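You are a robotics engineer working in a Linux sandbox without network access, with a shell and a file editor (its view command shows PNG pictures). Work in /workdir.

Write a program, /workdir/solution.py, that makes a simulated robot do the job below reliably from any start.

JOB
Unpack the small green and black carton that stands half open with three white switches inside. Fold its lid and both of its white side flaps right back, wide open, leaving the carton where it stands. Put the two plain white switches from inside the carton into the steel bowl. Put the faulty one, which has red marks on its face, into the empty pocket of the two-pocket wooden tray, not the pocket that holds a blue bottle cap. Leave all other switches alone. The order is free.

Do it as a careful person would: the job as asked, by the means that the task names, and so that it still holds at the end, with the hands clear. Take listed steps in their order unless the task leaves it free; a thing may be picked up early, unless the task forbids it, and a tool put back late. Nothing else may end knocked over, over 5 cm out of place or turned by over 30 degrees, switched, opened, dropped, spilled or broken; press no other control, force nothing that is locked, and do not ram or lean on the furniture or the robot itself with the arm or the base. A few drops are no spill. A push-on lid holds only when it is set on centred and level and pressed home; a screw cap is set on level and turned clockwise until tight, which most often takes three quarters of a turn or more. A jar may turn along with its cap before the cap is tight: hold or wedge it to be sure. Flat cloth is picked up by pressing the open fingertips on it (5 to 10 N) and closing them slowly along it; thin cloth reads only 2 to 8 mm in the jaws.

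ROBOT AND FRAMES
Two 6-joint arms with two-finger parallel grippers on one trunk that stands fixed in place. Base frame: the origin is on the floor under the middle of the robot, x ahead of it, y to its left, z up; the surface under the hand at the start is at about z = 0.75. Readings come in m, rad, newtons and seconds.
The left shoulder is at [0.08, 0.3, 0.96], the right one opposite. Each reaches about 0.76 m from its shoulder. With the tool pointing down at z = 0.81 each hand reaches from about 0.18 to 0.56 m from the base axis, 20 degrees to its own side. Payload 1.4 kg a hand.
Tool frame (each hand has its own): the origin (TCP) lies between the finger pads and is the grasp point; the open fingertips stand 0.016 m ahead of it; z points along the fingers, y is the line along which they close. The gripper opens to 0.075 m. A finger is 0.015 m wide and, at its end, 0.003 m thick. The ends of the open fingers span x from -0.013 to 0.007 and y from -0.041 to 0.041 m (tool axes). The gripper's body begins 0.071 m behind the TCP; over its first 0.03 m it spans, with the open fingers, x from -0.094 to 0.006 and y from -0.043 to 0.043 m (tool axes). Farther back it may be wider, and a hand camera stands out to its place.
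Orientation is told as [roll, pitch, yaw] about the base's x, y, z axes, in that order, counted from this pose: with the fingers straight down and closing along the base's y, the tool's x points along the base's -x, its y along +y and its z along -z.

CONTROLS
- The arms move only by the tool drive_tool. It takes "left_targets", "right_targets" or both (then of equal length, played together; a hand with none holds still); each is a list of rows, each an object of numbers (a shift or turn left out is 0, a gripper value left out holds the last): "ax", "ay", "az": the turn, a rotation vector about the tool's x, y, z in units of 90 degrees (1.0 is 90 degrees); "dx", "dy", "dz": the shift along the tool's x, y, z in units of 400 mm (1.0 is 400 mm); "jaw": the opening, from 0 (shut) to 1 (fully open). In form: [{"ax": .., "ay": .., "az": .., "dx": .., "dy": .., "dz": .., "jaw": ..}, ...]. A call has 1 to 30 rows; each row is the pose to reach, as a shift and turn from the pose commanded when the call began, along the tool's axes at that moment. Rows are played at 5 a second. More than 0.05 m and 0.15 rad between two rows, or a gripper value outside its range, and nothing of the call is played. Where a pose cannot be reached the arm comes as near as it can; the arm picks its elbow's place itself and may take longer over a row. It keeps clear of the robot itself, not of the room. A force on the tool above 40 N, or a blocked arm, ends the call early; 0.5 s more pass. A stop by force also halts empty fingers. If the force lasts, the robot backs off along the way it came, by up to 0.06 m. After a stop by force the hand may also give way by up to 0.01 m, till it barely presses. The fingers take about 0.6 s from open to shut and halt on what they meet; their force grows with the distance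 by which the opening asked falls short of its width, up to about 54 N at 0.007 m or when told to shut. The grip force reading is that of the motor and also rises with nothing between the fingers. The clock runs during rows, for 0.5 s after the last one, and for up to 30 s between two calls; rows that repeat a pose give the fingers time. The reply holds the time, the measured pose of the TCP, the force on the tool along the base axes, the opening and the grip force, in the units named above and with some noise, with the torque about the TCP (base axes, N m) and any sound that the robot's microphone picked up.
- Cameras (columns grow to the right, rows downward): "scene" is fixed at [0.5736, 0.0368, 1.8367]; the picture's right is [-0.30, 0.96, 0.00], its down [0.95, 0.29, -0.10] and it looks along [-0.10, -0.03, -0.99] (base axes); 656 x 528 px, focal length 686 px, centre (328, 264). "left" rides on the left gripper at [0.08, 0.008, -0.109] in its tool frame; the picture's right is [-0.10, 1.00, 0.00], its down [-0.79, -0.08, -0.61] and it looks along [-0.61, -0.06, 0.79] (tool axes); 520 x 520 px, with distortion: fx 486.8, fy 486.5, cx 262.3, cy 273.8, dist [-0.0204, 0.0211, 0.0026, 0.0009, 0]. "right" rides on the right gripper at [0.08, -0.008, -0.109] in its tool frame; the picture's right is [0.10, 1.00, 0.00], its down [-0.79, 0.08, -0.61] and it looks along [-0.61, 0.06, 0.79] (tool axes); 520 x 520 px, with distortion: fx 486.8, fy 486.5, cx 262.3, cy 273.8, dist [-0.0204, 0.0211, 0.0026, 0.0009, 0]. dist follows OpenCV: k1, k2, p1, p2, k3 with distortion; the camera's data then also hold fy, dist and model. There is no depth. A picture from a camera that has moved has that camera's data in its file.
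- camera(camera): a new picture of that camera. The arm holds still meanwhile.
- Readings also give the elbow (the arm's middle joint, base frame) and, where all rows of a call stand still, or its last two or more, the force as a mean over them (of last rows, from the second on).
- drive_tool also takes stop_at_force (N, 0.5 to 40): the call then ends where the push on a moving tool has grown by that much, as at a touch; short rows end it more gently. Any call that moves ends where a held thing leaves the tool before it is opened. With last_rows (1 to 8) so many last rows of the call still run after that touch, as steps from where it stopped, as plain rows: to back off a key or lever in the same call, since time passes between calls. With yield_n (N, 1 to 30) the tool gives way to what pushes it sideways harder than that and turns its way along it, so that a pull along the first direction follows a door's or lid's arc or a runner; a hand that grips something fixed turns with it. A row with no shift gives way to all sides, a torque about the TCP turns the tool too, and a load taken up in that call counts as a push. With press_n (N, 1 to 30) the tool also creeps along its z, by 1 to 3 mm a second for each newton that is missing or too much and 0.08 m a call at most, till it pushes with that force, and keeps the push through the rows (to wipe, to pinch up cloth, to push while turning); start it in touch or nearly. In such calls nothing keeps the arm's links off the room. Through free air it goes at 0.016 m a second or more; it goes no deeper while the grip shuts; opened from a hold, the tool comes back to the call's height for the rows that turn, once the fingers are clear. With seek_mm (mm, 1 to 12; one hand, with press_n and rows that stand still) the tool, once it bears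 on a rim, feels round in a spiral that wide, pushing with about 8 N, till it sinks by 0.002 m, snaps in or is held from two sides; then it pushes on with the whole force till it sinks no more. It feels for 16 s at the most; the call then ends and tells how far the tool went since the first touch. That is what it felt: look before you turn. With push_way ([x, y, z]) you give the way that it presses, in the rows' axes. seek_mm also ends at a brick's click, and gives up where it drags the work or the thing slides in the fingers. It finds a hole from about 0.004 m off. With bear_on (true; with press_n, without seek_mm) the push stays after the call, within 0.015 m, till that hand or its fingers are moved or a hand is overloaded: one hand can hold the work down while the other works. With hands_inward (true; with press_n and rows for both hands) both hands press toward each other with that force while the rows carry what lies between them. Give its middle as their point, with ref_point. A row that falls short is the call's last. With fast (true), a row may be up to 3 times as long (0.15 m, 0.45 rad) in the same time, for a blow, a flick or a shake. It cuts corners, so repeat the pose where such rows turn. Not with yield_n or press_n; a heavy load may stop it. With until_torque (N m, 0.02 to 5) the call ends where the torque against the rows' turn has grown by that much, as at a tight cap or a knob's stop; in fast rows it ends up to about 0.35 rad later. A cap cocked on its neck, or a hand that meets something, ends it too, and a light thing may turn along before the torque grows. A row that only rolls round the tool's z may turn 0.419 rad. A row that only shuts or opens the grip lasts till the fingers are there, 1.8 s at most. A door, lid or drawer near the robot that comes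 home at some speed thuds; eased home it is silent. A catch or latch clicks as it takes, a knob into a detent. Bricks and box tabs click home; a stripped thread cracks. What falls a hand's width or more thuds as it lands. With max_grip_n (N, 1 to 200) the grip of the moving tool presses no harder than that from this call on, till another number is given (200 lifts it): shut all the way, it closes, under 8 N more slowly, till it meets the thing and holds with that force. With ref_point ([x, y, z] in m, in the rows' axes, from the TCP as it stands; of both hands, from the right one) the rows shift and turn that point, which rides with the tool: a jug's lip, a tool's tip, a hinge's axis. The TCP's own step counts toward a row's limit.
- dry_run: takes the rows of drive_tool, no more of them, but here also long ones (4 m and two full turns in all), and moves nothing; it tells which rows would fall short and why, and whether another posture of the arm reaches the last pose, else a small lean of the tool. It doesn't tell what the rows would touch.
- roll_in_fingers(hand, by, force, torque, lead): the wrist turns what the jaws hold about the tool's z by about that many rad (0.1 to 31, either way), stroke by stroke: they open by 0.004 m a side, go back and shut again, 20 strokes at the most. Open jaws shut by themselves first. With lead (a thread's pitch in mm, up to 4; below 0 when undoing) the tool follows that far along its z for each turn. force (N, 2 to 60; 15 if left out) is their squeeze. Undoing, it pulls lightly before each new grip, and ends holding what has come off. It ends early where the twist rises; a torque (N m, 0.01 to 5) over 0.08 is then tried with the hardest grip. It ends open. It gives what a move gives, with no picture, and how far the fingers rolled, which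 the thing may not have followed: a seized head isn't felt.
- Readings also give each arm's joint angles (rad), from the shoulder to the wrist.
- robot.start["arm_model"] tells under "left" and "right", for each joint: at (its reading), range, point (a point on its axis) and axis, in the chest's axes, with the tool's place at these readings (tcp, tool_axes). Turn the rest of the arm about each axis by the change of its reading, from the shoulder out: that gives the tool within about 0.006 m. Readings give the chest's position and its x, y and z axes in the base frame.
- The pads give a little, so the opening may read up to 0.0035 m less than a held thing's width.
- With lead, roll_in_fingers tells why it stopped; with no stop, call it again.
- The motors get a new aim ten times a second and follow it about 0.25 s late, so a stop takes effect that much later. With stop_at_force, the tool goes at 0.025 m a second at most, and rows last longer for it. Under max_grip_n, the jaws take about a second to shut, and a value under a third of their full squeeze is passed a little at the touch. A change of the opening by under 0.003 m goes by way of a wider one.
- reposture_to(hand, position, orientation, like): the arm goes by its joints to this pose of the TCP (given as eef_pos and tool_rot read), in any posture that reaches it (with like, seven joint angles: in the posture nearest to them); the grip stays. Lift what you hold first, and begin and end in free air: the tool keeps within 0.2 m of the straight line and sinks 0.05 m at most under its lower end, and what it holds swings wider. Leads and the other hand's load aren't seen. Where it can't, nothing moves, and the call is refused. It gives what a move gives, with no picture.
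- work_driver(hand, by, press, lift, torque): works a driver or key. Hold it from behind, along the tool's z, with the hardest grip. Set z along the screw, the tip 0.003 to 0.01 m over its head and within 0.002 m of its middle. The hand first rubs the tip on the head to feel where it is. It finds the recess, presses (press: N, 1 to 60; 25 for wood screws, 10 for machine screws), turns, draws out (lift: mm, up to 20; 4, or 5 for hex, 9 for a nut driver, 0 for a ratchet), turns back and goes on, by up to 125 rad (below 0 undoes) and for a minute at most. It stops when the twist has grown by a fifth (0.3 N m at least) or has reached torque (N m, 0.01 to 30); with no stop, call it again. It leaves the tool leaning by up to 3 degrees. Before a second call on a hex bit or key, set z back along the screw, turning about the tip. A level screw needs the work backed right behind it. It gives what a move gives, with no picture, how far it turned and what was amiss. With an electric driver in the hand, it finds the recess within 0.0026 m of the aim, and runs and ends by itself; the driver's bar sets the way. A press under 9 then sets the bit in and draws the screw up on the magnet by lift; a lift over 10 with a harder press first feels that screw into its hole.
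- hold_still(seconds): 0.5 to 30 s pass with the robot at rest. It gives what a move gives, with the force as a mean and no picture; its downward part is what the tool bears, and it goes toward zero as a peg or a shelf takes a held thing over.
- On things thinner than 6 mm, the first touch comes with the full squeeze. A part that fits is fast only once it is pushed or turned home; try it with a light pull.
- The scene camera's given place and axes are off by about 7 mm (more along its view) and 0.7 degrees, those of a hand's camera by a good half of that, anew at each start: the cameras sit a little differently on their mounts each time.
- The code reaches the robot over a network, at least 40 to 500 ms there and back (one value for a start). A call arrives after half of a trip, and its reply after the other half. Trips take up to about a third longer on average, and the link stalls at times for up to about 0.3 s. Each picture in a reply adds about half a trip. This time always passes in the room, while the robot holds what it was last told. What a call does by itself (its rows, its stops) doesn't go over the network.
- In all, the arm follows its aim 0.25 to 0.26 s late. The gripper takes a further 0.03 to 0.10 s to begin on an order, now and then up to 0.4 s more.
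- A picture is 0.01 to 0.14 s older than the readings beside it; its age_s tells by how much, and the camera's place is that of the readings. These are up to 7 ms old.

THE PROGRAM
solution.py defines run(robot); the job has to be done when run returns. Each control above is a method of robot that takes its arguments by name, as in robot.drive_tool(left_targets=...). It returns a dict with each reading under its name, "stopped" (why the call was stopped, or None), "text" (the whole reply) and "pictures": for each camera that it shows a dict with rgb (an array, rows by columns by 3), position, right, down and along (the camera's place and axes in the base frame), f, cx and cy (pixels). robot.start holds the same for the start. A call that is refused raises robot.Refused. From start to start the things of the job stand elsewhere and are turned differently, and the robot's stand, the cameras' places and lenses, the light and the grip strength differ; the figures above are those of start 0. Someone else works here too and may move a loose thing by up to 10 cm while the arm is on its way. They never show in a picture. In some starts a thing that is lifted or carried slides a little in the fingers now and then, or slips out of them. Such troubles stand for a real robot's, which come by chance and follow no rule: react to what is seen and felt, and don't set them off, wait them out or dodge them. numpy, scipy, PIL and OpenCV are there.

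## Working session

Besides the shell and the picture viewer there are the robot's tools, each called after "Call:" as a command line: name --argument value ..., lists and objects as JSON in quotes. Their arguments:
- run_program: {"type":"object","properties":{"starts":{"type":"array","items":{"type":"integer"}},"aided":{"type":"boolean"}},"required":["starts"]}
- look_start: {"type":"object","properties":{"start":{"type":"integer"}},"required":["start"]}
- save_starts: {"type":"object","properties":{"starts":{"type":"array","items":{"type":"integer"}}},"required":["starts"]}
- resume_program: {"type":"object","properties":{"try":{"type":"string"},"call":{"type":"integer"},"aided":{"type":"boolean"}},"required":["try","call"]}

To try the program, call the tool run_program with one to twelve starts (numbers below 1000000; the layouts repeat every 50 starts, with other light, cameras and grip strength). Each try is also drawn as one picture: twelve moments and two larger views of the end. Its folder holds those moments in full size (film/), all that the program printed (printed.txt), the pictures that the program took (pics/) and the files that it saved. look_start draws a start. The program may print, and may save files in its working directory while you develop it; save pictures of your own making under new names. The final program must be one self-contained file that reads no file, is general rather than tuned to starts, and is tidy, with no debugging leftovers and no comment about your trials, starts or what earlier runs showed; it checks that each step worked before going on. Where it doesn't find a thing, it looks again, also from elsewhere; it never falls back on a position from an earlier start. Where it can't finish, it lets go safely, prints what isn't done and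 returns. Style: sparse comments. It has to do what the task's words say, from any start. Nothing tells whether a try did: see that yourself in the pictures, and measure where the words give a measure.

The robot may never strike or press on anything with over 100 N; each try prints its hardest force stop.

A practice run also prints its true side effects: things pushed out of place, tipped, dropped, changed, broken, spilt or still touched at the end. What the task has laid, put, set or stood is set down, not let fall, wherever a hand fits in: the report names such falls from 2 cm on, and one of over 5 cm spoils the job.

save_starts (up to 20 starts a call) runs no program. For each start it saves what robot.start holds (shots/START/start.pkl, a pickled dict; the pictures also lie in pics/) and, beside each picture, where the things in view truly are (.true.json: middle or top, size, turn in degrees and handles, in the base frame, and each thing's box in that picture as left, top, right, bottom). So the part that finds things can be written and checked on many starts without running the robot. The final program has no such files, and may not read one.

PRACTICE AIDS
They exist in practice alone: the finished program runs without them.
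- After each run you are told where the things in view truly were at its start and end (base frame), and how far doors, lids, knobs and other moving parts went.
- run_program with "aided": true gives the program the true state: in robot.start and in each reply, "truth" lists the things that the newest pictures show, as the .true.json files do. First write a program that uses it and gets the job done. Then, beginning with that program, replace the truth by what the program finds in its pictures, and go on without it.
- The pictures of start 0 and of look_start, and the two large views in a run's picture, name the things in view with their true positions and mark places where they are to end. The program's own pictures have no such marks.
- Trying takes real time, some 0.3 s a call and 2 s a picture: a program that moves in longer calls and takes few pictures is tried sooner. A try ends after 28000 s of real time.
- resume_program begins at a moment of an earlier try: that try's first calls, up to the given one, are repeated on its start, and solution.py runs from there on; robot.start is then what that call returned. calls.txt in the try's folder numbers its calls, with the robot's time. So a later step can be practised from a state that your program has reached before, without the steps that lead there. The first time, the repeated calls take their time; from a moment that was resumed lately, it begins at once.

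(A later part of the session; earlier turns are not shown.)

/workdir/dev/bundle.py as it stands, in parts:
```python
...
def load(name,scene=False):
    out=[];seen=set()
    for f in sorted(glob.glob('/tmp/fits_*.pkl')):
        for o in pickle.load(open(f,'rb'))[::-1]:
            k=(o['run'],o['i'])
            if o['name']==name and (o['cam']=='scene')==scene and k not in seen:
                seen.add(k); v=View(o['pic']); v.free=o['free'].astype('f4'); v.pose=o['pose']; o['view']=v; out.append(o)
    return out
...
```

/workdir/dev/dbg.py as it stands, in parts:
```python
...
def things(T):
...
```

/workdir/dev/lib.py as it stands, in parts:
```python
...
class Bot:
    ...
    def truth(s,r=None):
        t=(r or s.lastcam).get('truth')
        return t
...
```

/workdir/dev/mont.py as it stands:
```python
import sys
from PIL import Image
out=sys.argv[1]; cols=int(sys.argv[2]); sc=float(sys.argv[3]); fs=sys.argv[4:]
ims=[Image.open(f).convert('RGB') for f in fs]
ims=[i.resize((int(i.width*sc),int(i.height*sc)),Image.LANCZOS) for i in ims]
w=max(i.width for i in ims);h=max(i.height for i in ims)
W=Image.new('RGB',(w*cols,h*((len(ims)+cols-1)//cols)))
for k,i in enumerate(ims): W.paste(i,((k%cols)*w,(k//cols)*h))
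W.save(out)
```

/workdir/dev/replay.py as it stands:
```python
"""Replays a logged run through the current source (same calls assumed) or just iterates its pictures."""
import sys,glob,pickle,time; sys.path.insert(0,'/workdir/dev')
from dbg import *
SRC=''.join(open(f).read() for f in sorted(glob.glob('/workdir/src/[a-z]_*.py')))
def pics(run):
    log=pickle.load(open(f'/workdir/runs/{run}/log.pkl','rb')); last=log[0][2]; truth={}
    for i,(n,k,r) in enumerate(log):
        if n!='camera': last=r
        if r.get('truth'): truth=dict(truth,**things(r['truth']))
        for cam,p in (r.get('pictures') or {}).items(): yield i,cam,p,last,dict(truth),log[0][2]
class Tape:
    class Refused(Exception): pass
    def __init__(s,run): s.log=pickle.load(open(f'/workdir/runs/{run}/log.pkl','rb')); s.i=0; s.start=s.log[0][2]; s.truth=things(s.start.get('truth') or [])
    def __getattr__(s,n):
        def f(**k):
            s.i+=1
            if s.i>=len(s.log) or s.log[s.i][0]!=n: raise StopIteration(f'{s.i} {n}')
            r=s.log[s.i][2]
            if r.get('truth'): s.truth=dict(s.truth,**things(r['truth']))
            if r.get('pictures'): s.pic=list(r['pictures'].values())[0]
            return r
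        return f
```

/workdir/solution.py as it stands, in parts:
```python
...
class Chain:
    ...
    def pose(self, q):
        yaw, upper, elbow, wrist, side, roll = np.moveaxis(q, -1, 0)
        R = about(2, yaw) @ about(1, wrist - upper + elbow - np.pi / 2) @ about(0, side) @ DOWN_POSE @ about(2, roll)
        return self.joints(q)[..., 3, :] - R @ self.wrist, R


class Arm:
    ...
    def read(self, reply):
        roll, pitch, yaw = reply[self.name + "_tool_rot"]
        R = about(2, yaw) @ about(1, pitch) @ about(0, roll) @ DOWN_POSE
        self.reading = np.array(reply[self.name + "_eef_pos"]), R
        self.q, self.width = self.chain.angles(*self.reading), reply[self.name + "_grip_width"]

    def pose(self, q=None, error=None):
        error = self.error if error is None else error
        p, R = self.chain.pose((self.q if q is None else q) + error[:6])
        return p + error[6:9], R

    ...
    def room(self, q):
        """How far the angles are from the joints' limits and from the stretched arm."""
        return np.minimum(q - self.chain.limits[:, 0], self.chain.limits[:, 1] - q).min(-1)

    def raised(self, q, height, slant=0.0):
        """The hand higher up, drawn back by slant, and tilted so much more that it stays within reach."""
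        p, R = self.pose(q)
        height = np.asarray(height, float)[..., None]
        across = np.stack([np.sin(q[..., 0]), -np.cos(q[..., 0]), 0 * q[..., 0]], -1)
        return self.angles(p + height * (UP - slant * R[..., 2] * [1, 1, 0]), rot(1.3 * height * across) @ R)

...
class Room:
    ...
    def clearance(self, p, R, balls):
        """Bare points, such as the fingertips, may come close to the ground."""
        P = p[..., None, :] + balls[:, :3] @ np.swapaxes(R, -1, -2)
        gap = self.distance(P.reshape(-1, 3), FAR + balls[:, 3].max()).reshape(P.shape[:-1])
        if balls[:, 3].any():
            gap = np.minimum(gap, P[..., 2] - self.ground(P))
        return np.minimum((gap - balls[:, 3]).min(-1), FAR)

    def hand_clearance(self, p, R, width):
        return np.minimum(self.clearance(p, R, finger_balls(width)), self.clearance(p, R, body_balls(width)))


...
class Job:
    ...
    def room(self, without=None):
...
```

View /workdir/view/a.png

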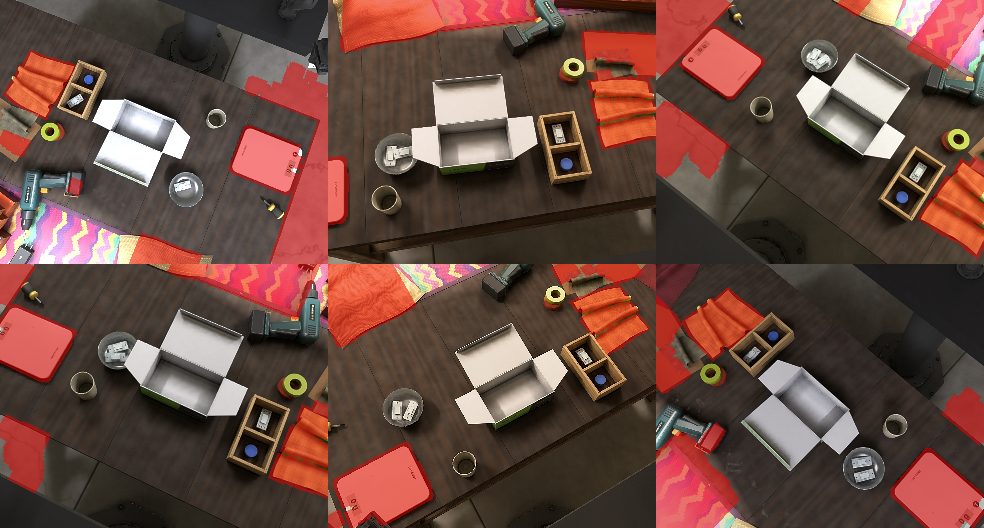

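Call:
run_program --starts '[108,121,139,123,106,57]' --aided true

```text
start 108: the program ran to its end; ended at 347 s after 121 calls; force stops 0; side effects: parts bowl was pushed out of place; ready switch is still touched; picture: runs/015_start108/film.png
truly, at the start (base frame, m): small pale green carton lid middle [0.683, -0.02, 0.885], turned to 86.1 degrees (shut 0.0, open 170.0); small pale green carton left flap middle [0.634, 0.065, 0.842], turned to 64.9 degrees (shut 0.0, open 175.0); small pale green carton right flap middle [0.634, -0.105, 0.842], turned to 64.9 degrees (shut 0.0, open 175.0); red-crossed returned switch middle [0.627, -0.02, 0.76], turned 180.0 degrees; divided wooden tray near part top [0.631, -0.28, 0.755], turned -180.0 degrees; piano switch middle [0.627, 0.03, 0.76], turned 180.0 degrees; steel bowl middle [0.779, 0.209, 0.773], turned 59.0 degrees; piano switch middle [0.627, -0.07, 0.76], turned 180.0 degrees; plastic cup middle [0.507, 0.21, 0.788], turned -180.0 degrees; blue bottle cap middle [0.539, -0.28, 0.763], turned -180.0 degrees; divided wooden tray middle [0.587, -0.28, 0.777], turned -180.0 degrees; kitchen scale middle [0.567, 0.44, 0.759], turned 180.0 degrees; yellow duster middle [0.625, -0.454, 0.757], its own corners [[0.731, -0.378, 0.751], [0.51, -0.36, 0.753], [0.519, -0.536, 0.751], [0.703, -0.554, 0.751]], 67% lying open; piano switch rocker middle [0.627, -0.07, 0.771], turned to 0.0 degrees (shut 0.0, open 10.0); piano switch rocker middle [0.627, 0.03, 0.771], turned to 0.0 degrees (shut 0.0, open 10.0); small pale green carton middle [0.627, -0.02, 0.782], turned -90.0 degrees
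truly, at the end (base frame, m): small pale green carton lid middle [0.758, -0.021, 0.829], turned to 170.0 degrees (shut 0.0, open 170.0); small pale green carton left flap middle [0.635, 0.112, 0.816], turned to 175.0 degrees (shut 0.0, open 175.0); small pale green carton right flap middle [0.633, -0.151, 0.816], turned to 173.7 degrees (shut 0.0, open 175.0); red-crossed returned switch middle [0.63, -0.281, 0.763], turned -179.0 degrees; divided wooden tray near part top [0.631, -0.28, 0.755], turned 180.0 degrees; piano switch middle [0.818, 0.17, 0.765], turned 155.0 degrees; steel bowl middle [0.828, 0.179, 0.773], turned 36.0 degrees; piano switch middle [0.796, 0.198, 0.813], turned 126.0 degrees; piano switch rocker middle [0.788, 0.194, 0.819], turned to 0.0 degrees (shut 0.0, open 10.0); piano switch rocker middle [0.818, 0.17, 0.776], turned to 0.0 degrees (shut 0.0, open 10.0); small pale green carton middle [0.627, -0.02, 0.782], turned -90.0 degrees; plastic cup middle [0.507, 0.21, 0.788], turned -180.0 degrees; kitchen scale middle [0.567, 0.44, 0.759], turned 180.0 degrees; stubby screwdriver middle [0.72, 0.51, 0.766], turned -110.0 degrees; driver battery middle [0.902, -0.16, 0.778], turned -164.0 degrees; blue bottle cap middle [0.539, -0.28, 0.763], turned 180.0 degrees
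truly, parts that move: small pale green carton lid turns from 0 (shut) to 170 (open) degrees: 86.1 at the start, 86.1 to 170 on the way, 170 at the end; small pale green carton left flap turns from 0 (shut) to 175 (open) degrees: 64.9 at the start, 64.9 to 175 on the way, 175 at the end; small pale green carton right flap turns from 0 (shut) to 175 (open) degrees: 64.9 at the start, 64.9 to 173.7 on the way, 173.7 at the end; piano switch rocker turns from 0 (shut) to 10 (open) degrees: 0 at the start, 0 to 0 on the way, 0 at the end; piano switch rocker turns from 0 (shut) to 10 (open) degrees: 0 at the start, 0 to 0 on the way, 0 at the end; piano switch rocker turns from 0 (shut) to 10 (open) degrees: 0 at the start, 0 to 0 on the way, 0 at the end; piano switch rocker turns from 0 (shut) to 10 (open) degrees: 0 at the start, 0 to 0 on the way, 0 at the end; piano switch rocker turns from 0 (shut) to 10 (open) degrees: 0 at the start, 0 to 0 on the way, 0 at the end
Looking again: the left hand doesn't see the bowl where it was
Looking again: the left hand doesn't see the bowl where it was
Looking again: something is in the way at the bowl
Looking again: something is in the way at the bowl
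cpu 34

start 121: the program ran to its end; ended at 251 s after 98 calls; force stops 0; side effects: none; picture: runs/015_start121/film.png
truly, at the start (base frame, m): small pale green carton lid middle [0.566, 0.03, 0.885], turned to 86.1 degrees (shut 0.0, open 170.0); small pale green carton left flap middle [0.517, 0.115, 0.842], turned to 64.9 degrees (shut 0.0, open 175.0); small pale green carton right flap middle [0.517, -0.055, 0.842], turned to 64.9 degrees (shut 0.0, open 175.0); red-crossed returned switch middle [0.51, 0.03, 0.76], turned 180.0 degrees; divided wooden tray near part top [0.514, -0.23, 0.755], turned -180.0 degrees; piano switch middle [0.51, 0.08, 0.76], turned 180.0 degrees; steel bowl middle [0.517, 0.229, 0.773], turned -165.0 degrees; piano switch middle [0.51, -0.02, 0.76], turned 180.0 degrees; plastic cup middle [0.39, 0.26, 0.788], turned -180.0 degrees; blue bottle cap middle [0.422, -0.23, 0.763], turned -180.0 degrees; divided wooden tray middle [0.47, -0.23, 0.777], turned -180.0 degrees; kitchen scale middle [0.45, 0.49, 0.759], turned -180.0 degrees; yellow duster middle [0.575, -0.454, 0.757], its own corners [[0.681, -0.378, 0.751], [0.46, -0.36, 0.753], [0.469, -0.536, 0.751], [0.653, -0.554, 0.751]], 67% lying open; piano switch rocker middle [0.51, 0.08, 0.771], turned to 0.0 degrees (shut 0.0, open 10.0); kitchen scale tare button middle [0.395, 0.576, 0.769], slid to -0.0 (shut 0.0, open 0.002); piano switch rocker middle [0.51, 0.03, 0.771], turned to 0.0 degrees (shut 0.0, open 10.0)
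truly, at the end (base frame, m): small pale green carton lid middle [0.64, 0.03, 0.83], turned to 169.6 degrees (shut 0.0, open 170.0); small pale green carton left flap middle [0.516, 0.16, 0.816], turned to 174.9 degrees (shut 0.0, open 175.0); small pale green carton right flap middle [0.517, -0.102, 0.817], turned to 172.2 degrees (shut 0.0, open 175.0); red-crossed returned switch middle [0.515, -0.23, 0.763], turned -170.0 degrees; divided wooden tray near part top [0.514, -0.23, 0.755], turned -180.0 degrees; piano switch middle [0.53, 0.24, 0.765], turned 139.0 degrees; steel bowl middle [0.517, 0.229, 0.773], turned -166.0 degrees; piano switch middle [0.501, 0.221, 0.765], turned 124.0 degrees; plastic cup middle [0.39, 0.26, 0.788], turned -180.0 degrees; kitchen scale middle [0.45, 0.49, 0.759], turned -180.0 degrees; kitchen scale tare button middle [0.395, 0.576, 0.769], slid to -0.0 (shut 0.0, open 0.002); blue bottle cap middle [0.422, -0.23, 0.763], turned -180.0 degrees; divided wooden tray middle [0.47, -0.23, 0.777], turned -180.0 degrees; piano switch rocker middle [0.501, 0.221, 0.776], turned to 0.0 degrees (shut 0.0, open 10.0); piano switch rocker middle [0.515, -0.23, 0.774], turned to 0.0 degrees (shut 0.0, open 10.0); piano switch rocker middle [0.53, 0.24, 0.776], turned to 0.0 degrees (shut 0.0, open 10.0)
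truly, parts that move: small pale green carton lid turns from 0 (shut) to 170 (open) degrees: 86.1 at the start, 86.1 to 169.6 on the way, 169.6 at the end; small pale green carton left flap turns from 0 (shut) to 175 (open) degrees: 64.9 at the start, 64.9 to 174.9 on the way, 174.9 at the end; small pale green carton right flap turns from 0 (shut) to 175 (open) degrees: 64.9 at the start, 64.9 to 172.2 on the way, 172.2 at the end; piano switch rocker turns from 0 (shut) to 10 (open) degrees: 0 at the start, 0 to 0 on the way, 0 at the end; kitchen scale tare button slides from 0 (shut) to 2 (open) mm: -0 at the start, -0 to -0 on the way, -0 at the end; piano switch rocker turns from 0 (shut) to 10 (open) degrees: 0 at the start, 0 to 0 on the way, 0 at the end; piano switch rocker turns from 0 (shut) to 10 (open) degrees: 0 at the start, 0 to 0 on the way, 0 at the end; piano switch rocker turns from 0 (shut) to 10 (open) degrees: 0 at the start, 0 to 0 on the way, 0 at the end
Looking again: the fingers missed the switch
Done.
cpu 31

start 139: the program ran to its end; ended at 236 s after 99 calls; force stops 0; side effects: none; picture: runs/015_start139/film.png
truly, at the start (base frame, m): small pale green carton lid middle [0.64, 0.03, 0.885], turned to 86.1 degrees (shut 0.0, open 170.0); small pale green carton left flap middle [0.591, 0.115, 0.842], turned to 64.9 degrees (shut 0.0, open 175.0); small pale green carton right flap middle [0.591, -0.055, 0.842], turned to 64.9 degrees (shut 0.0, open 175.0); red-crossed returned switch middle [0.584, 0.03, 0.76], turned 180.0 degrees; divided wooden tray near part top [0.588, -0.23, 0.755], turned -180.0 degrees; piano switch middle [0.584, 0.08, 0.76], turned 180.0 degrees; steel bowl middle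 [0.603, 0.225, 0.773], turned 174.0 degrees; piano switch middle [0.584, -0.02, 0.76], turned 180.0 degrees; plastic cup middle [0.464, 0.26, 0.788], turned -180.0 degrees; blue bottle cap middle [0.496, -0.23, 0.763], turned -180.0 degrees; divided wooden tray middle [0.544, -0.23, 0.777], turned -180.0 degrees; yellow duster middle [0.575, -0.404, 0.757], its own corners [[0.681, -0.328, 0.751], [0.46, -0.31, 0.753], [0.469, -0.486, 0.751], [0.653, -0.504, 0.751]], 67% lying open; kitchen scale middle [0.524, 0.49, 0.759], turned 180.0 degrees; kitchen scale tare button middle [0.469, 0.576, 0.769], slid to -0.0 (shut 0.0, open 0.002); piano switch rocker middle [0.584, 0.08, 0.771], turned to 0.0 degrees (shut 0.0, open 10.0); yellow insulating tape middle [0.722, -0.275, 0.777], turned -180.0 degrees
truly, at the end (base frame, m): small pale green carton lid middle [0.715, 0.03, 0.83], turned to 169.7 degrees (shut 0.0, open 170.0); small pale green carton left flap middle [0.59, 0.161, 0.816], turned to 174.7 degrees (shut 0.0, open 175.0); small pale green carton right flap middle [0.591, -0.102, 0.816], turned to 175.0 degrees (shut 0.0, open 175.0); red-crossed returned switch middle [0.59, -0.229, 0.763], turned -177.0 degrees; divided wooden tray near part top [0.588, -0.23, 0.755], turned 180.0 degrees; piano switch middle [0.587, 0.218, 0.765], turned 127.0 degrees; steel bowl middle [0.603, 0.225, 0.773], turned 174.0 degrees; piano switch middle [0.611, 0.244, 0.767], turned 150.0 degrees; plastic cup middle [0.464, 0.26, 0.788], turned -180.0 degrees; kitchen scale tare button middle [0.469, 0.576, 0.769], slid to -0.0 (shut 0.0, open 0.002); kitchen scale middle [0.524, 0.49, 0.759], turned 180.0 degrees; blue bottle cap middle [0.496, -0.23, 0.763],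 turned 180.0 degrees; yellow duster middle [0.575, -0.404, 0.757], its own corners [[0.681, -0.328, 0.751], [0.46, -0.31, 0.753], [0.469, -0.486, 0.751], [0.653, -0.504, 0.751]], 67% lying open; divided wooden tray middle [0.544, -0.23, 0.777], turned 180.0 degrees; piano switch rocker middle [0.59, -0.229, 0.774], turned to 0.0 degrees (shut 0.0, open 10.0); piano switch rocker middle [0.587, 0.218, 0.776], turned to 0.0 degrees (shut 0.0, open 10.0)
truly, parts that move: small pale green carton lid turns from 0 (shut) to 170 (open) degrees: 86.1 at the start, 86.1 to 169.7 on the way, 169.7 at the end; small pale green carton left flap turns from 0 (shut) to 175 (open) degrees: 64.9 at the start, 64.9 to 174.7 on the way, 174.7 at the end; small pale green carton right flap turns from 0 (shut) to 175 (open) degrees: 64.9 at the start, 64.9 to 175 on the way, 175 at the end; kitchen scale tare button slides from 0 (shut) to 2 (open) mm: -0 at the start, -0 to -0 on the way, -0 at the end; piano switch rocker turns from 0 (shut) to 10 (open) degrees: 0 at the start, 0 to 0 on the way, 0 at the end; piano switch rocker turns from 0 (shut) to 10 (open) degrees: 0 at the start, 0 to 0 on the way, 0 at the end; piano switch rocker turns from 0 (shut) to 10 (open) degrees: 0 at the start, 0 to 0 on the way, 0 at the end; piano switch rocker turns from 0 (shut) to 10 (open) degrees: 0 at the start, 0 to 0 on the way, 0 at the end
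Looking again: the left hand doesn't see the bowl where it was
Done.
cpu 30

start 123: the program ran to its end; ended at 251 s after 101 calls; force stops 0; side effects: none; picture: runs/015_start123/film.png
truly, at the start (base frame, m): small pale green carton lid middle [0.671, -0.02, 0.885], turned to 86.1 degrees (shut 0.0, open 170.0); small pale green carton left flap middle [0.622, 0.065, 0.842], turned to 64.9 degrees (shut 0.0, open 175.0); small pale green carton right flap middle [0.622, -0.105, 0.842], turned to 64.9 degrees (shut 0.0, open 175.0); red-crossed returned switch middle [0.615, -0.02, 0.76], turned 180.0 degrees; divided wooden tray near part top [0.619, -0.28, 0.755], turned -180.0 degrees; piano switch middle [0.615, 0.03, 0.76], turned 180.0 degrees; steel bowl middle [0.752, 0.178, 0.773], turned 113.0 degrees; piano switch middle [0.615, -0.07, 0.76], turned 180.0 degrees; plastic cup middle [0.495, 0.21, 0.788], turned -180.0 degrees; blue bottle cap middle [0.527, -0.28, 0.763], turned -180.0 degrees; divided wooden tray middle [0.575, -0.28, 0.777], turned -180.0 degrees; kitchen scale middle [0.555, 0.44, 0.759], turned 180.0 degrees; yellow duster middle [0.625, -0.454, 0.757], its own corners [[0.731, -0.378, 0.751], [0.51, -0.36, 0.753], [0.519, -0.536, 0.751], [0.703, -0.554, 0.751]], 67% lying open; piano switch rocker middle [0.615, -0.07, 0.771], turned to 0.0 degrees (shut 0.0, open 10.0); piano switch rocker middle [0.615, 0.03, 0.771], turned to 0.0 degrees (shut 0.0, open 10.0); piano switch rocker middle [0.615, -0.02, 0.771], turned to 0.0 degrees (shut 0.0, open 10.0)
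truly, at the end (base frame, m): small pale green carton lid middle [0.746, -0.02, 0.829], turned to 170.0 degrees (shut 0.0, open 170.0); small pale green carton left flap middle [0.622, 0.111, 0.816], turned to 175.0 degrees (shut 0.0, open 175.0); small pale green carton right flap middle [0.622, -0.151, 0.816], turned to 174.3 degrees (shut 0.0, open 175.0); red-crossed returned switch middle [0.623, -0.281, 0.763], turned 176.0 degrees; divided wooden tray near part top [0.619, -0.28, 0.755], turned 180.0 degrees; piano switch middle [0.739, 0.169, 0.765], turned 175.0 degrees; steel bowl middle [0.749, 0.183, 0.773], turned 116.0 degrees; piano switch middle [0.748, 0.205, 0.765], turned -175.0 degrees; blue bottle cap middle [0.527, -0.28, 0.763], turned 180.0 degrees; plastic cup middle [0.495, 0.21, 0.788], turned -180.0 degrees; kitchen scale middle [0.555, 0.44, 0.759], turned 180.0 degrees; divided wooden tray middle [0.575, -0.28, 0.777], turned 180.0 degrees; yellow duster middle [0.625, -0.454, 0.757], its own corners [[0.731, -0.378, 0.751], [0.51, -0.36, 0.753], [0.519, -0.536, 0.751], [0.703, -0.554, 0.751]], 67% lying open; piano switch rocker middle [0.623, -0.281, 0.774], turned to 0.0 degrees (shut 0.0, open 10.0)
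truly, parts that move: small pale green carton lid turns from 0 (shut) to 170 (open) degrees: 86.1 at the start, 86.1 to 170 on the way, 170 at the end; small pale green carton left flap turns from 0 (shut) to 175 (open) degrees: 64.9 at the start, 64.9 to 175 on the way, 175 at the end; small pale green carton right flap turns from 0 (shut) to 175 (open) degrees: 64.9 at the start, 64.9 to 174.3 on the way, 174.3 at the end; piano switch rocker turns from 0 (shut) to 10 (open) degrees: 0 at the start, 0 to 0 on the way, 0 at the end; piano switch rocker turns from 0 (shut) to 10 (open) degrees: 0 at the start, 0 to 0 on the way, 0 at the end; piano switch rocker turns from 0 (shut) to 10 (open) degrees: 0 at the start, 0 to 0 on the way, 0 at the end; piano switch rocker turns from 0 (shut) to 10 (open) degrees: -0 at the start, -0 to -0 on the way, -0 at the end; piano switch rocker turns from 0 (shut) to 10 (open) degrees: -0 at the start, -0 to -0 on the way, -0 at the end
Looking again: the left hand doesn't see the bowl where it was
Done.
cpu 32

start 106: the program ran to its end; ended at 249 s after 103 calls; force stops 0; side effects: none; picture: runs/015_start106/film.png
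truly, at the start (base frame, m): small pale green carton lid middle [0.667, 0.03, 0.885], turned to 86.1 degrees (shut 0.0, open 170.0); small pale green carton left flap middle [0.618, 0.115, 0.842], turned to 64.9 degrees (shut 0.0, open 175.0); small pale green carton right flap middle [0.618, -0.055, 0.842], turned to 64.9 degrees (shut 0.0, open 175.0); red-crossed returned switch middle [0.611, 0.03, 0.76], turned 180.0 degrees; divided wooden tray near part top [0.615, -0.23, 0.755], turned -180.0 degrees; piano switch middle [0.611, 0.08, 0.76], turned 180.0 degrees; steel bowl middle [0.753, 0.241, 0.773], turned -166.0 degrees; piano switch middle [0.611, -0.02, 0.76], turned 180.0 degrees; plastic cup middle [0.491, 0.26, 0.788], turned -180.0 degrees; blue bottle cap middle [0.523, -0.23, 0.763], turned -180.0 degrees; divided wooden tray middle [0.571, -0.23, 0.777], turned -180.0 degrees; kitchen scale middle [0.551, 0.49, 0.759], turned 180.0 degrees; yellow duster middle [0.625, -0.404, 0.757], its own corners [[0.731, -0.328, 0.751], [0.51, -0.31, 0.753], [0.519, -0.486, 0.751], [0.703, -0.504, 0.751]], 67% lying open; piano switch rocker middle [0.611, 0.08, 0.771], turned to 0.0 degrees (shut 0.0, open 10.0); piano switch rocker middle [0.611, 0.03, 0.771], turned to 0.0 degrees (shut 0.0, open 10.0); small pale green carton middle [0.611, 0.03, 0.782], turned -90.0 degrees
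truly, at the end (base frame, m): small pale green carton lid middle [0.742, 0.03, 0.83], turned to 169.4 degrees (shut 0.0, open 170.0); small pale green carton left flap middle [0.618, 0.161, 0.816], turned to 175.0 degrees (shut 0.0, open 175.0); small pale green carton right flap middle [0.618, -0.101, 0.816], turned to 175.0 degrees (shut 0.0, open 175.0); red-crossed returned switch middle [0.615, -0.233, 0.763], turned -171.0 degrees; divided wooden tray near part top [0.615, -0.23, 0.755], turned -180.0 degrees; piano switch middle [0.747, 0.225, 0.765], turned 179.0 degrees; steel bowl middle [0.751, 0.242, 0.773], turned -165.0 degrees; piano switch middle [0.751, 0.254, 0.765], turned 180.0 degrees; plastic cup middle [0.491, 0.26, 0.788], turned -180.0 degrees; kitchen scale middle [0.551, 0.49, 0.759], turned 180.0 degrees; blue bottle cap middle [0.523, -0.23, 0.763], turned -180.0 degrees; divided wooden tray middle [0.571, -0.23, 0.777], turned -180.0 degrees; yellow duster middle [0.625, -0.404, 0.757], its own corners [[0.731, -0.328, 0.751], [0.51, -0.31, 0.753], [0.519, -0.486, 0.751], [0.703, -0.504, 0.751]], 67% lying open; piano switch rocker middle [0.615, -0.233, 0.774], turned to 0.0 degrees (shut 0.0, open 10.0)
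truly, parts that move: small pale green carton lid turns from 0 (shut) to 170 (open) degrees: 86.1 at the start, 86.1 to 169.4 on the way, 169.4 at the end; small pale green carton left flap turns from 0 (shut) to 175 (open) degrees: 64.9 at the start, 64.9 to 175 on the way, 175 at the end; small pale green carton right flap turns from 0 (shut) to 175 (open) degrees: 64.9 at the start, 64.9 to 175 on the way, 175 at the end; piano switch rocker turns from 0 (shut) to 10 (open) degrees: 0 at the start, 0 to 0 on the way, 0 at the end; piano switch rocker turns from 0 (shut) to 10 (open) degrees: 0 at the start, 0 to 0 on the way, 0 at the end; piano switch rocker turns from 0 (shut) to 10 (open) degrees: 0 at the start, 0 to 0 on the way, 0 at the end; piano switch rocker turns from 0 (shut) to 10 (open) degrees: 0 at the start, 0 to 0 on the way, 0 at the end; piano switch rocker turns from 0 (shut) to 10 (open) degrees: -0 at the start, -0 to -0 on the way, -0 at the end
Looking again: can't see the tray
Done.
cpu 27

start 57: the program ran to its end; ended at 229 s after 92 calls; force stops 0; side effects: none; picture: runs/015_start57/film.png
truly, at the start (base frame, m): small pale green carton lid middle [0.613, -0.02, 0.885], turned to 86.1 degrees (shut 0.0, open 170.0); small pale green carton left flap middle [0.564, 0.065, 0.842], turned to 64.9 degrees (shut 0.0, open 175.0); small pale green carton right flap middle [0.564, -0.105, 0.842], turned to 64.9 degrees (shut 0.0, open 175.0); red-crossed returned switch middle [0.557, -0.02, 0.76], turned 180.0 degrees; divided wooden tray near part top [0.561, -0.28, 0.755], turned -180.0 degrees; piano switch middle [0.557, 0.03, 0.76], turned 180.0 degrees; steel bowl middle [0.636, 0.215, 0.773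], turned -61.0 degrees; piano switch middle [0.557, -0.07, 0.76], turned 180.0 degrees; blue bottle cap middle [0.469, -0.28, 0.763], turned -180.0 degrees; plastic cup middle [0.437, 0.21, 0.788], turned -180.0 degrees; divided wooden tray middle [0.517, -0.28, 0.777], turned -180.0 degrees; kitchen scale middle [0.497, 0.44, 0.759], turned 180.0 degrees; yellow duster middle [0.575, -0.454, 0.757], its own corners [[0.681, -0.378, 0.751], [0.46, -0.36, 0.753], [0.469, -0.536, 0.751], [0.653, -0.554, 0.751]], 67% lying open; piano switch rocker middle [0.557, -0.07, 0.771], turned to 0.0 degrees (shut 0.0, open 10.0); piano switch rocker middle [0.557, 0.03, 0.771], turned to 0.0 degrees (shut 0.0, open 10.0); piano switch rocker middle [0.557, -0.02, 0.771], turned to 0.0 degrees (shut 0.0, open 10.0)
truly, at the end (base frame, m): small pale green carton lid middle [0.688, -0.02, 0.829], turned to 170.0 degrees (shut 0.0, open 170.0); small pale green carton left flap middle [0.564, 0.111, 0.816], turned to 174.7 degrees (shut 0.0, open 175.0); small pale green carton right flap middle [0.564, -0.151, 0.816], turned to 174.0 degrees (shut 0.0, open 175.0); red-crossed returned switch middle [0.562, -0.282, 0.763], turned -175.0 degrees; divided wooden tray near part top [0.561, -0.28, 0.755], turned 180.0 degrees; piano switch middle [0.638, 0.199, 0.765], turned -177.0 degrees; steel bowl middle [0.636, 0.215, 0.773], turned -61.0 degrees; piano switch middle [0.63, 0.23, 0.767], turned -156.0 degrees; kitchen scale tare button middle [0.442, 0.526, 0.769], slid to -0.0 (shut 0.0, open 0.002); blue bottle cap middle [0.469, -0.28, 0.763], turned 180.0 degrees; kitchen scale middle [0.497, 0.44, 0.759], turned 180.0 degrees; plastic cup middle [0.437, 0.21, 0.788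], turned -180.0 degrees; divided wooden tray middle [0.517, -0.28, 0.777], turned 180.0 degrees; piano switch rocker middle [0.562, -0.282, 0.774], turned to 0.0 degrees (shut 0.0, open 10.0); yellow duster middle [0.575, -0.454, 0.757], its own corners [[0.681, -0.378, 0.751], [0.46, -0.36, 0.753], [0.469, -0.536, 0.751], [0.653, -0.554, 0.751]], 67% lying open
truly, parts that move: small pale green carton lid turns from 0 (shut) to 170 (open) degrees: 86.1 at the start, 86.1 to 170 on the way, 170 at the end; small pale green carton left flap turns from 0 (shut) to 175 (open) degrees: 64.9 at the start, 64.9 to 174.7 on the way, 174.7 at the end; small pale green carton right flap turns from 0 (shut) to 175 (open) degrees: 64.9 at the start, 64.9 to 174 on the way, 174 at the end; piano switch rocker turns from 0 (shut) to 10 (open) degrees: 0 at the start, 0 to 0 on the way, 0 at the end; piano switch rocker turns from 0 (shut) to 10 (open) degrees: 0 at the start, 0 to 0 on the way, 0 at the end; piano switch rocker turns from 0 (shut) to 10 (open) degrees: 0 at the start, 0 to 0 on the way, 0 at the end; kitchen scale tare button slides from 0 (shut) to 2 (open) mm: -0 at the start, -0 to -0 on the way, -0 at the end; piano switch rocker turns from 0 (shut) to 10 (open) degrees: 0 at the start, 0 to 0 on the way, 0 at the end
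Done.
cpu 26
```

```bash
cd /workdir; grep -E "at |>>>|align.*(bowl|tray)|track bowl" runs/015_start108/notes.txt | cut -c1-210 | tail -32; for s in 121 139 123 106; do echo == $s; grep -B2 -E ">>> L" runs/015_start$s/notes.txt | cut -c1-230; grep "at place left" runs/015_start$s/notes.txt; done; ls runs/015_start108/dbg | tail -14
```

```text
[18 t51] track bowl [(0.95, 1.0, [9.7, 5.4], 0.0)]
[29 t84] track bowl [(0.95, 1.0, [9.8, 5.4], 0.0)]
[41 t121] track bowl [(1.0, 1.0, [9.7, 5.3], 0.0)]
[47 t138] at switch right cost 5.2 gap 7.0 tilt 43 elbow 31 miss [0.0, 0.8, 0.9] F [-6.9, -3.5, 1.5] w 0.0446 
[51 t148] align right tray sc 0.92 n 268 |z| 3.2 moved [-2.2, -3.7] ang [-0.5] true [0.0]
[53 t152] align right tray sc 0.78 n 226 |z| 2.0 moved [2.3, -0.3] ang [-0.6] true [0.0]
[55 t157] at place right cost 1.1 gap 7.8 tilt 33 elbow 48 miss [-0.9, -0.4, 0.0] F [-6.4, -0.4, 1.2] w 0.0257 ([-0.6, 9.5, 0.1], [-0.8, 0.1], 'fall', 3.2)
[59 t167] track bowl [(0.95, 1.0, [9.8, 5.3], 0.0)]
[64 t183] at switch left cost 2.4 gap 6.8 tilt 47 elbow 33 miss [0.7, 0.7, -0.9] F [-6.1, 4.6, 1.6] w 0.0444 
[68 t192] align left bowl sc 0.84 n 45 |z| 3.1 moved [-0.7, 3.5] ang [0.0] true [0.0]
[70 t197] align left bowl sc 0.52 n 56 |z| 1.3 moved [0.8, 1.0] ang [0.0] true [0.0]
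[70 t197] >>> Looking again: the left hand doesn't see the bowl where it was
[73 t206] track bowl [(1.0, 1.0, [9.8, 5.3], 0.0)]
[78 t221] align left bowl sc 1.00 n 52 |z| 2.6 moved [-0.2, 2.1] ang [0.0] true [0.0]
[80 t227] align left bowl sc 0.53 n 60 |z| 1.2 moved [0.4, 0.0] ang [0.0] true [0.0]
[80 t227] >>> Looking again: the left hand doesn't see the bowl where it was
[83 t236] track bowl [(0.98, 1.0, [9.7, 5.4], 0.0)]
[88 t251] align left bowl sc 1.00 n 52 |z| 2.9 moved [-0.2, 2.1] ang [0.0] true [0.0]
[90 t256] align left bowl sc 0.56 n 61 |z| 1.2 moved [0.7, 0.2] ang [0.0] true [0.0]
[91 t260] at place left cost 12.8 gap 6.8 tilt 60 elbow 25 miss [-0.1, 0.1, -0.7] F [-10.8, 1.5, 1.6] w 0.0256 ([3.2, -12.6, -10.5], [-11.1, -18.0], 'fall', 13.8)
[95 t273] track bowl [(0.98, 1.0, [9.7, 5.4], 0.0)]
[104 t295] at switch left cost 11.1 gap 5.9 tilt 50 elbow 27 miss [-0.4, -0.2, -1.7] F [0.2, -1.0, -2.0] w 0.0437 
[108 t305] align left bowl sc 1.00 n 45 |z| 2.4 moved [-0.6, 1.7] ang [0.0] true [0.0]
[110 t310] align left bowl sc 0.57 n 81 |z| 0.6 moved [-0.1, -0.3] ang [0.0] true [0.0]
[111 t316] at place left cost 12.2 gap 6.0 tilt 65 elbow 27 miss [-11.4, 0.3, -27.5] F [-15.6, 1.7, 4.6] w 0.0253 ([-6.1, -10.7, 7.7], [-12.2, 16.5], 'fall', 13.0)
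[111 t316] >>> Looking again: something is in the way at the bowl
[115 t326] track bowl [(1.0, 1.0, [8.9, 5.4], 0.0), (0.26, 1.0, [4.5, 16.5], 0.0)]
[117 t334] align left bowl sc 0.78 n 41 |z| 0.5 moved [-0.2, -0.5] ang [0.0] true [0.0]
[119 t339] align left bowl sc 0.55 n 58 |z| 0.9 moved [0.7, -0.1] ang [0.0] true [0.0]
[120 t344] at place left cost 35.9 gap 1.2 tilt 72 elbow 25 miss [-9.6, -2.8, -25.5] F [-3.1, 1.2, 1.9] w 0.0253 ([-46.9, -7.8, 43.6], [-8.6, -8.3], 'fall', 13.2)
[120 t344] >>> Looking again: something is in the way at the bowl
[121 t347] >>> cpu 34
== 121
[56 t150] align left carton sc 0.93 n 167 |z| 1.0 moved [0.3, 0.4] ang [0.3, 169.4, 174.7, 171.6] true [-0.0, 169.3, 174.8, 172.2]
[58 t155] at switch left cost 0.3 gap 7.7 tilt 26 elbow 45 miss [1.8, 0.3, 0.5] F [-5.4, 3.9, 1.2] w 0.0439 
[59 t156] >>> Looking again: the fingers missed the switch
[78 t202] at place left cost 3.2 gap 6.3 tilt 32 elbow 75 miss [-1.0, -0.5, 0.4] F [-0.9, -0.1, 0.5] w 0.026 ([-48.0, -3.8, -7.5], [-0.7, -17.9], 'fall', 5.0)
[94 t240] at place left cost 4.2 gap 5.8 tilt 28 elbow 76 miss [-0.3, -0.8, -0.8] F [-4.6, -0.1, 1.8] w 0.0259 ([-19.1, -1.6, -2.2], [9.0, 18.9], 'fall', 7.5)
== 139
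[82 t194] at switch left cost 2.9 gap 7.8 tilt 37 elbow 32 miss [0.5, -1.3, 1.5] F [1.4, -2.0, -1.8] w 0.0441 
[86 t202] align left bowl sc 0.54 n 78 |z| 1.8 moved [-1.5, 0.7] ang [0.0] true [0.0]
[86 t202] >>> Looking again: the left hand doesn't see the bowl where it was
[68 t167] at place left cost 1.8 gap 7.3 tilt 33 elbow 38 miss [1.3, -0.7, -1.1] F [-7.2, 0.3, 0.5] w 0.0258 ([-43.4, -3.0, -10.0], [-6.7, -18.4], 'fall', 2.8)
[95 t227] at place left cost 4.3 gap 5.8 tilt 34 elbow 53 miss [1.6, -0.3, -1.5] F [-4.2, 0.1, 1.0] w 0.0258 ([-22.1, 2.5, -2.5], [4.4, 20.9], 'fall', 7.6)
== 123
[67 t166] align left bowl sc 1.00 n 48 |z| 2.3 moved [0.4, 2.6] ang [0.0] true [0.0]
[69 t170] align left bowl sc 0.46 n 70 |z| 0.9 moved [-0.5, 0.3] ang [0.0] true [0.0]
[69 t170] >>> Looking again: the left hand doesn't see the bowl where it was
[80 t199] at place left cost 7.2 gap 6.2 tilt 58 elbow 28 miss [-0.1, 0.3, 0.6] F [-7.4, 1.3, 1.3] w 0.0258 ([0.4, -11.1, -9.0], [-5.0, -18.2], 'fall', 9.3)
[97 t241] at place left cost 6.5 gap 6.5 tilt 59 elbow 31 miss [-0.0, 0.8, -1.0] F [-9.0, 1.3, 1.1] w 0.0257 ([0.2, -8.3, 8.7], [-6.0, 22.8], 'fall', 9.5)
== 106
[15 t39] track cup [(0.6, 1.0, [-1.6, -2.2], 0.0)]
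[18 t44] track tray [(0.4, 0.99, [573.3, -236.2], 0.3)]
[18 t44] >>> Looking again: can't see the tray
[79 t195] at place left cost 9.4 gap 5.4 tilt 58 elbow 29 miss [0.7, 0.3, -0.3] F [-15.0, -0.1, 2.0] w 0.0259 ([3.1, -12.3, -8.9], [-9.2, -18.3], 'fall', 11.2)
[99 t239] at place left cost 9.9 gap 5.1 tilt 59 elbow 30 miss [-0.9, -0.5, -0.8] F [-2.6, 0.4, -1.5] w 0.0257 ([5.7, -12.8, 0.1], [-6.2, 14.6], 'fall', 12.0)
076_carton.jpg
078_bowl.jpg
080_bowl.jpg
086_carton.jpg
088_bowl.jpg
090_bowl.jpg
095_sw.jpg
097_carton.jpg
097_close.jpg
099_carton.jpg
108_bowl.jpg
110_bowl.jpg
117_bowl.jpg
119_bowl.jpg
```

```bash
cd /workdir; python3 dev/mont.py view/a.png 3 1.0 runs/015_start108/dbg/{068,070,110,119}_bowl.jpg runs/015_start139/dbg/086_bowl.jpg runs/015_start121/dbg/056_carton.jpg; sed -n '/^\[5[0-9] /,/^\[70/p' runs/015_start121/notes.txt | cut -c1-330; python3 - <<'E'
import pickle
log=pickle.load(open('runs/015_start121/log.pkl','rb'))
for i in range(56,63):
    n,k,r=log[i]; print(i,n,r.get('t'),r.get('left_grip_width'),r.get('left_grasp_force'),r.get('stopped'),(k.get('left_targets') or [{}])[-1].get('jaw'))
print(log[59][2]['text'][:300])
log=pickle.load(open('runs/015_start108/log.pkl','rb'))
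for i in (110,111,112,119,120):
    n,k,r=log[i]; print(i,n,r.get('t'),r.get('left_eef_pos'),r.get('left_joint angles'),r.get('left_elbow'),len(k.get('left_targets') or []),r['text'][:150].replace('\n',' '))
E
```

```text
[52 t140] track carton [(0.8, 0.79, [-7.4, 4.8], 0.2)]
[52 t140] track tray [(0.59, 0.99, [-6.2, 5.0], 360.4)]
[52 t140] track bowl [(0.67, 1.0, [-8.9, 5.0], 0.0)]
[52 t140] track cup [(0.65, 1.0, [-8.0, 4.5], 0.0)]
[52 t140] switches [(1.0, 1.0, [503.0, 84.9], 0.3), (0.97, 1.0, [503.3, -15.1], 179.7)] [('red', [0.515, -0.23, 0.763], -170.0, 0), ('pia', [0.51, 0.08, 0.76], 180.0, 0), ('pia', [0.51, -0.02, 0.76], 180.0, 0)]
[54 t147] align left carton sc 0.92 n 265 |z| 0.6 moved [0.4, -0.2] ang [0.2, 168.4, 174.7, 171.3] true [-0.0, 169.3, 174.8, 172.2]
[54 t147] close 0.92 1.0 moved [-0.7, 0.4] 0.4 red -0.003
[56 t150] align left carton sc 0.93 n 167 |z| 1.0 moved [0.3, 0.4] ang [0.3, 169.4, 174.7, 171.6] true [-0.0, 169.3, 174.8, 172.2]
[58 t155] at switch left cost 0.3 gap 7.7 tilt 26 elbow 45 miss [1.8, 0.3, 0.5] F [-5.4, 3.9, 1.2] w 0.0439 
[59 t156] >>> Looking again: the fingers missed the switch
[63 t166] track carton [(0.82, 0.79, [-7.4, 4.8], 0.2)]
[63 t166] track tray [(0.65, 0.99, [-6.3, 5.0], 360.4)]
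[63 t166] track bowl [(0.67, 1.0, [-8.8, 4.9], 0.0)]
[63 t166] track cup [(0.65, 1.0, [-8.0, 4.5], 0.0)]
[63 t166] switches [(1.0, 1.0, [501.7, 38.5], 1.5), (1.0, 1.0, [503.0, 84.9], 0.1)] [('red', [0.515, -0.23, 0.763], -170.0, 0), ('pia', [0.51, 0.08, 0.76], 180.0, 0), ('pia', [0.509, 0.033, 0.76], -178.0, 0)]
[65 t173] align left carton sc 0.98 n 304 |z| 1.0 moved [-0.2, -0.0] ang [-0.0, 167.9, 174.8, 171.6] true [-0.0, 169.3, 174.8, 172.2]
[65 t173] close 0.93 0.76 moved [-0.7, 0.2] 0.6 red -0.001
[67 t177] align left carton sc 0.90 n 136 |z| 0.9 moved [-0.3, -0.5] ang [-0.1, 169.4, 173.6, 171.5] true [-0.0, 169.3, 174.8, 172.2]
[70 t183] at switch left cost 0.5 gap 6.8 tilt 27 elbow 56 miss [-0.9, 0.3, 1.0] F [-0.7, 1.1, 1.0] w 0.0438 
56 camera None None None None None
57 drive_tool 154.1 0.0439 0.1 None 0.5866666666666667
58 drive_tool 155.1 0.0439 0.0 None 0.5866666666666667
59 drive_tool 156.5 0.0 44.6 None 0.0
60 drive_tool 159.6 0.0 45.4 None 0.0
61 drive_tool 160.8 0.0 44.7 None None
62 drive_tool 166.4 0.0 45.5 None 0.0
t: 156.5
left_eef_pos: [0.5071, -0.0163, 0.776]
left_tool_rot: [-0.037, -0.419, -0.026]
left_contact_force: [-5.1, 3.4, 1.3]
left_mean force: [-5.22, 3.71, 0.77]
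left_ft_torque: [0.03, -0.01, -0.02]
left_grip_width: 0.0
left_grasp_force: 44.6
left_joint angles: [0.635, 1.079, 0.0, 1.014, 0.679, 1.77
110 camera None None None None 0 taken
111 drive_tool 315.6 [0.7794, 0.2295, 0.8272] [0.106, 1.33, 0.0, 0.705, -0.037, 1.571, -0.152] [0.3358, 0.2704, 1.0228] 20 t: 315.6 left_eef_pos: [0.7794, 0.2295, 0.8272] left_tool_rot: [0.318, -1.117, -0.459] left_contact_force: [-15.6, 1.7, 4.6] left_ft_torque: [-0.01, 0
112 drive_tool 317.7 [0.7682, 0.2315, 0.8281] [0.106, 1.264, 0.0, 0.815, -0.051, 1.574, -0.152] [0.3294, 0.272, 1.0429] 6 t: 317.7 left_eef_pos: [0.7682, 0.2315, 0.8281] left_tool_rot: [0.303, -1.091, -0.441] left_contact_force: [8.7, 0.6, -2.1] left_ft_torque: [-0.04, -0
119 camera None None None None 0 taken
120 drive_tool 343.9 [0.7979, 0.1878, 0.822] [0.136, 1.429, 0.0, 0.688, -0.236, 1.297, -0.948] [0.3393, 0.2609, 0.9958] 16 t: 343.9 left_eef_pos: [0.7979, 0.1878, 0.822] left_tool_rot: [1.185, -0.672, -1.747] left_contact_force: [-3.1, 1.2, 1.9] left_ft_torque: [0.03, 0.06
```

View /workdir/view/a.png

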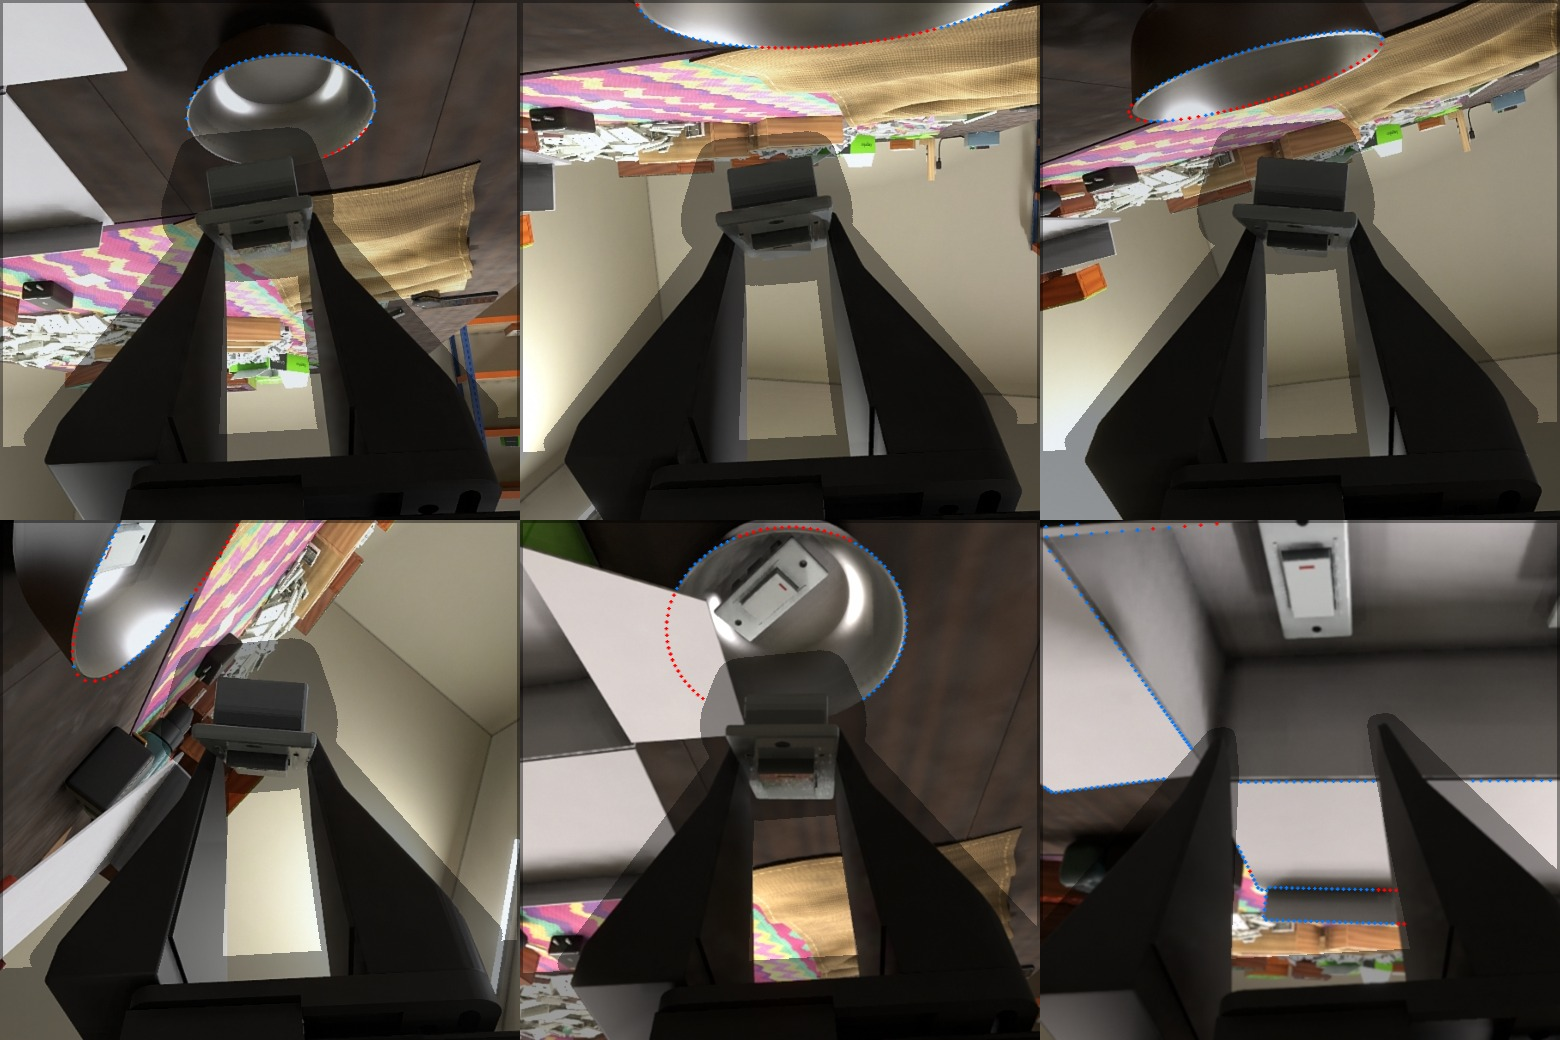

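```bash
cd /workdir
cat > /tmp/a.py <<'E'
import sys; sys.path.insert(0,'dev')
from replay import *
run_='015_start108'
G={}; exec(open(f'/workdir/runs/{run_}/solution.py').read().split('# ======== dev')[0],G); tape=Tape(run_)
def note(job,kind,*a):
    if kind=='track' and a[1]=='bowl': print(tape.i,'bowl truly',tape.truth['bowl'])
    if kind=='at place' and a[0].name=='left':
        arm,plan=a; h=job.holds[arm]; q=arm.raised(plan.q,np.linspace(0,.075,16),plan.x[6]); p,R=arm.pose(q)
        b=G['Room']([],[(job.things['bowl'],G['BOWL_WALL'])])
        print(tape.i,'slant',plan.x[6].round(2),'switch-bowl gap',(b.clearance(p,R,h.balls)*1e3).round().tolist(),'hand',(job.room().hand_clearance(p,R,.026)*1e3).round().tolist())
G['Job'].note=note
try: G['run'](tape)
except StopIteration: pass
E
python3 /tmp/a.py
```

```text
7 bowl truly [0.779 0.209 0.   ]
18 bowl truly [0.779 0.209 0.   ]
29 bowl truly [0.779 0.209 0.   ]
41 bowl truly [0.779 0.209 0.   ]
59 bowl truly [0.779 0.209 0.   ]
Looking again: the left hand doesn't see the bowl where it was
73 bowl truly [0.779 0.209 0.   ]
Looking again: the left hand doesn't see the bowl where it was
83 bowl truly [0.779 0.209 0.   ]
91 slant 0.09 switch-bowl gap [0.0, 2.0, 4.0, 6.0, 8.0, 11.0, 15.0, 17.0, 20.0, 23.0, 27.0, 30.0, 30.0, 30.0, 30.0, 30.0] hand [7.0, 11.0, 15.0, 19.0, 23.0, 27.0, 30.0, 30.0, 30.0, 30.0, 30.0, 30.0, 30.0, 30.0, 30.0, 30.0]
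95 bowl truly [0.779 0.209 0.   ]
111 slant 1.43 switch-bowl gap [0.0, 1.0, 0.0, 2.0, 1.0, 1.0, 2.0, 7.0, 13.0, 19.0, 26.0, 30.0, 30.0, 30.0, 30.0, 30.0] hand [6.0, 10.0, 14.0, 17.0, 19.0, 20.0, 22.0, 25.0, 27.0, 24.0, 20.0, 16.0, 13.0, 11.0, 9.0, 9.0]
Looking again: something is in the way at the bowl
115 bowl truly [0.81  0.189 0.   ]
120 slant 0.78 switch-bowl gap [3.0, 2.0, 1.0, 0.0, 1.0, 2.0, 6.0, 6.0, 7.0, 11.0, 17.0, 22.0, 28.0, 30.0, 30.0, 30.0] hand [1.0, 0.0, 1.0, 0.0, 3.0, 6.0, 11.0, 15.0, 19.0, 23.0, 28.0, 30.0, 30.0, 30.0, 30.0, 30.0]
Looking again: something is in the way at the bowl
```

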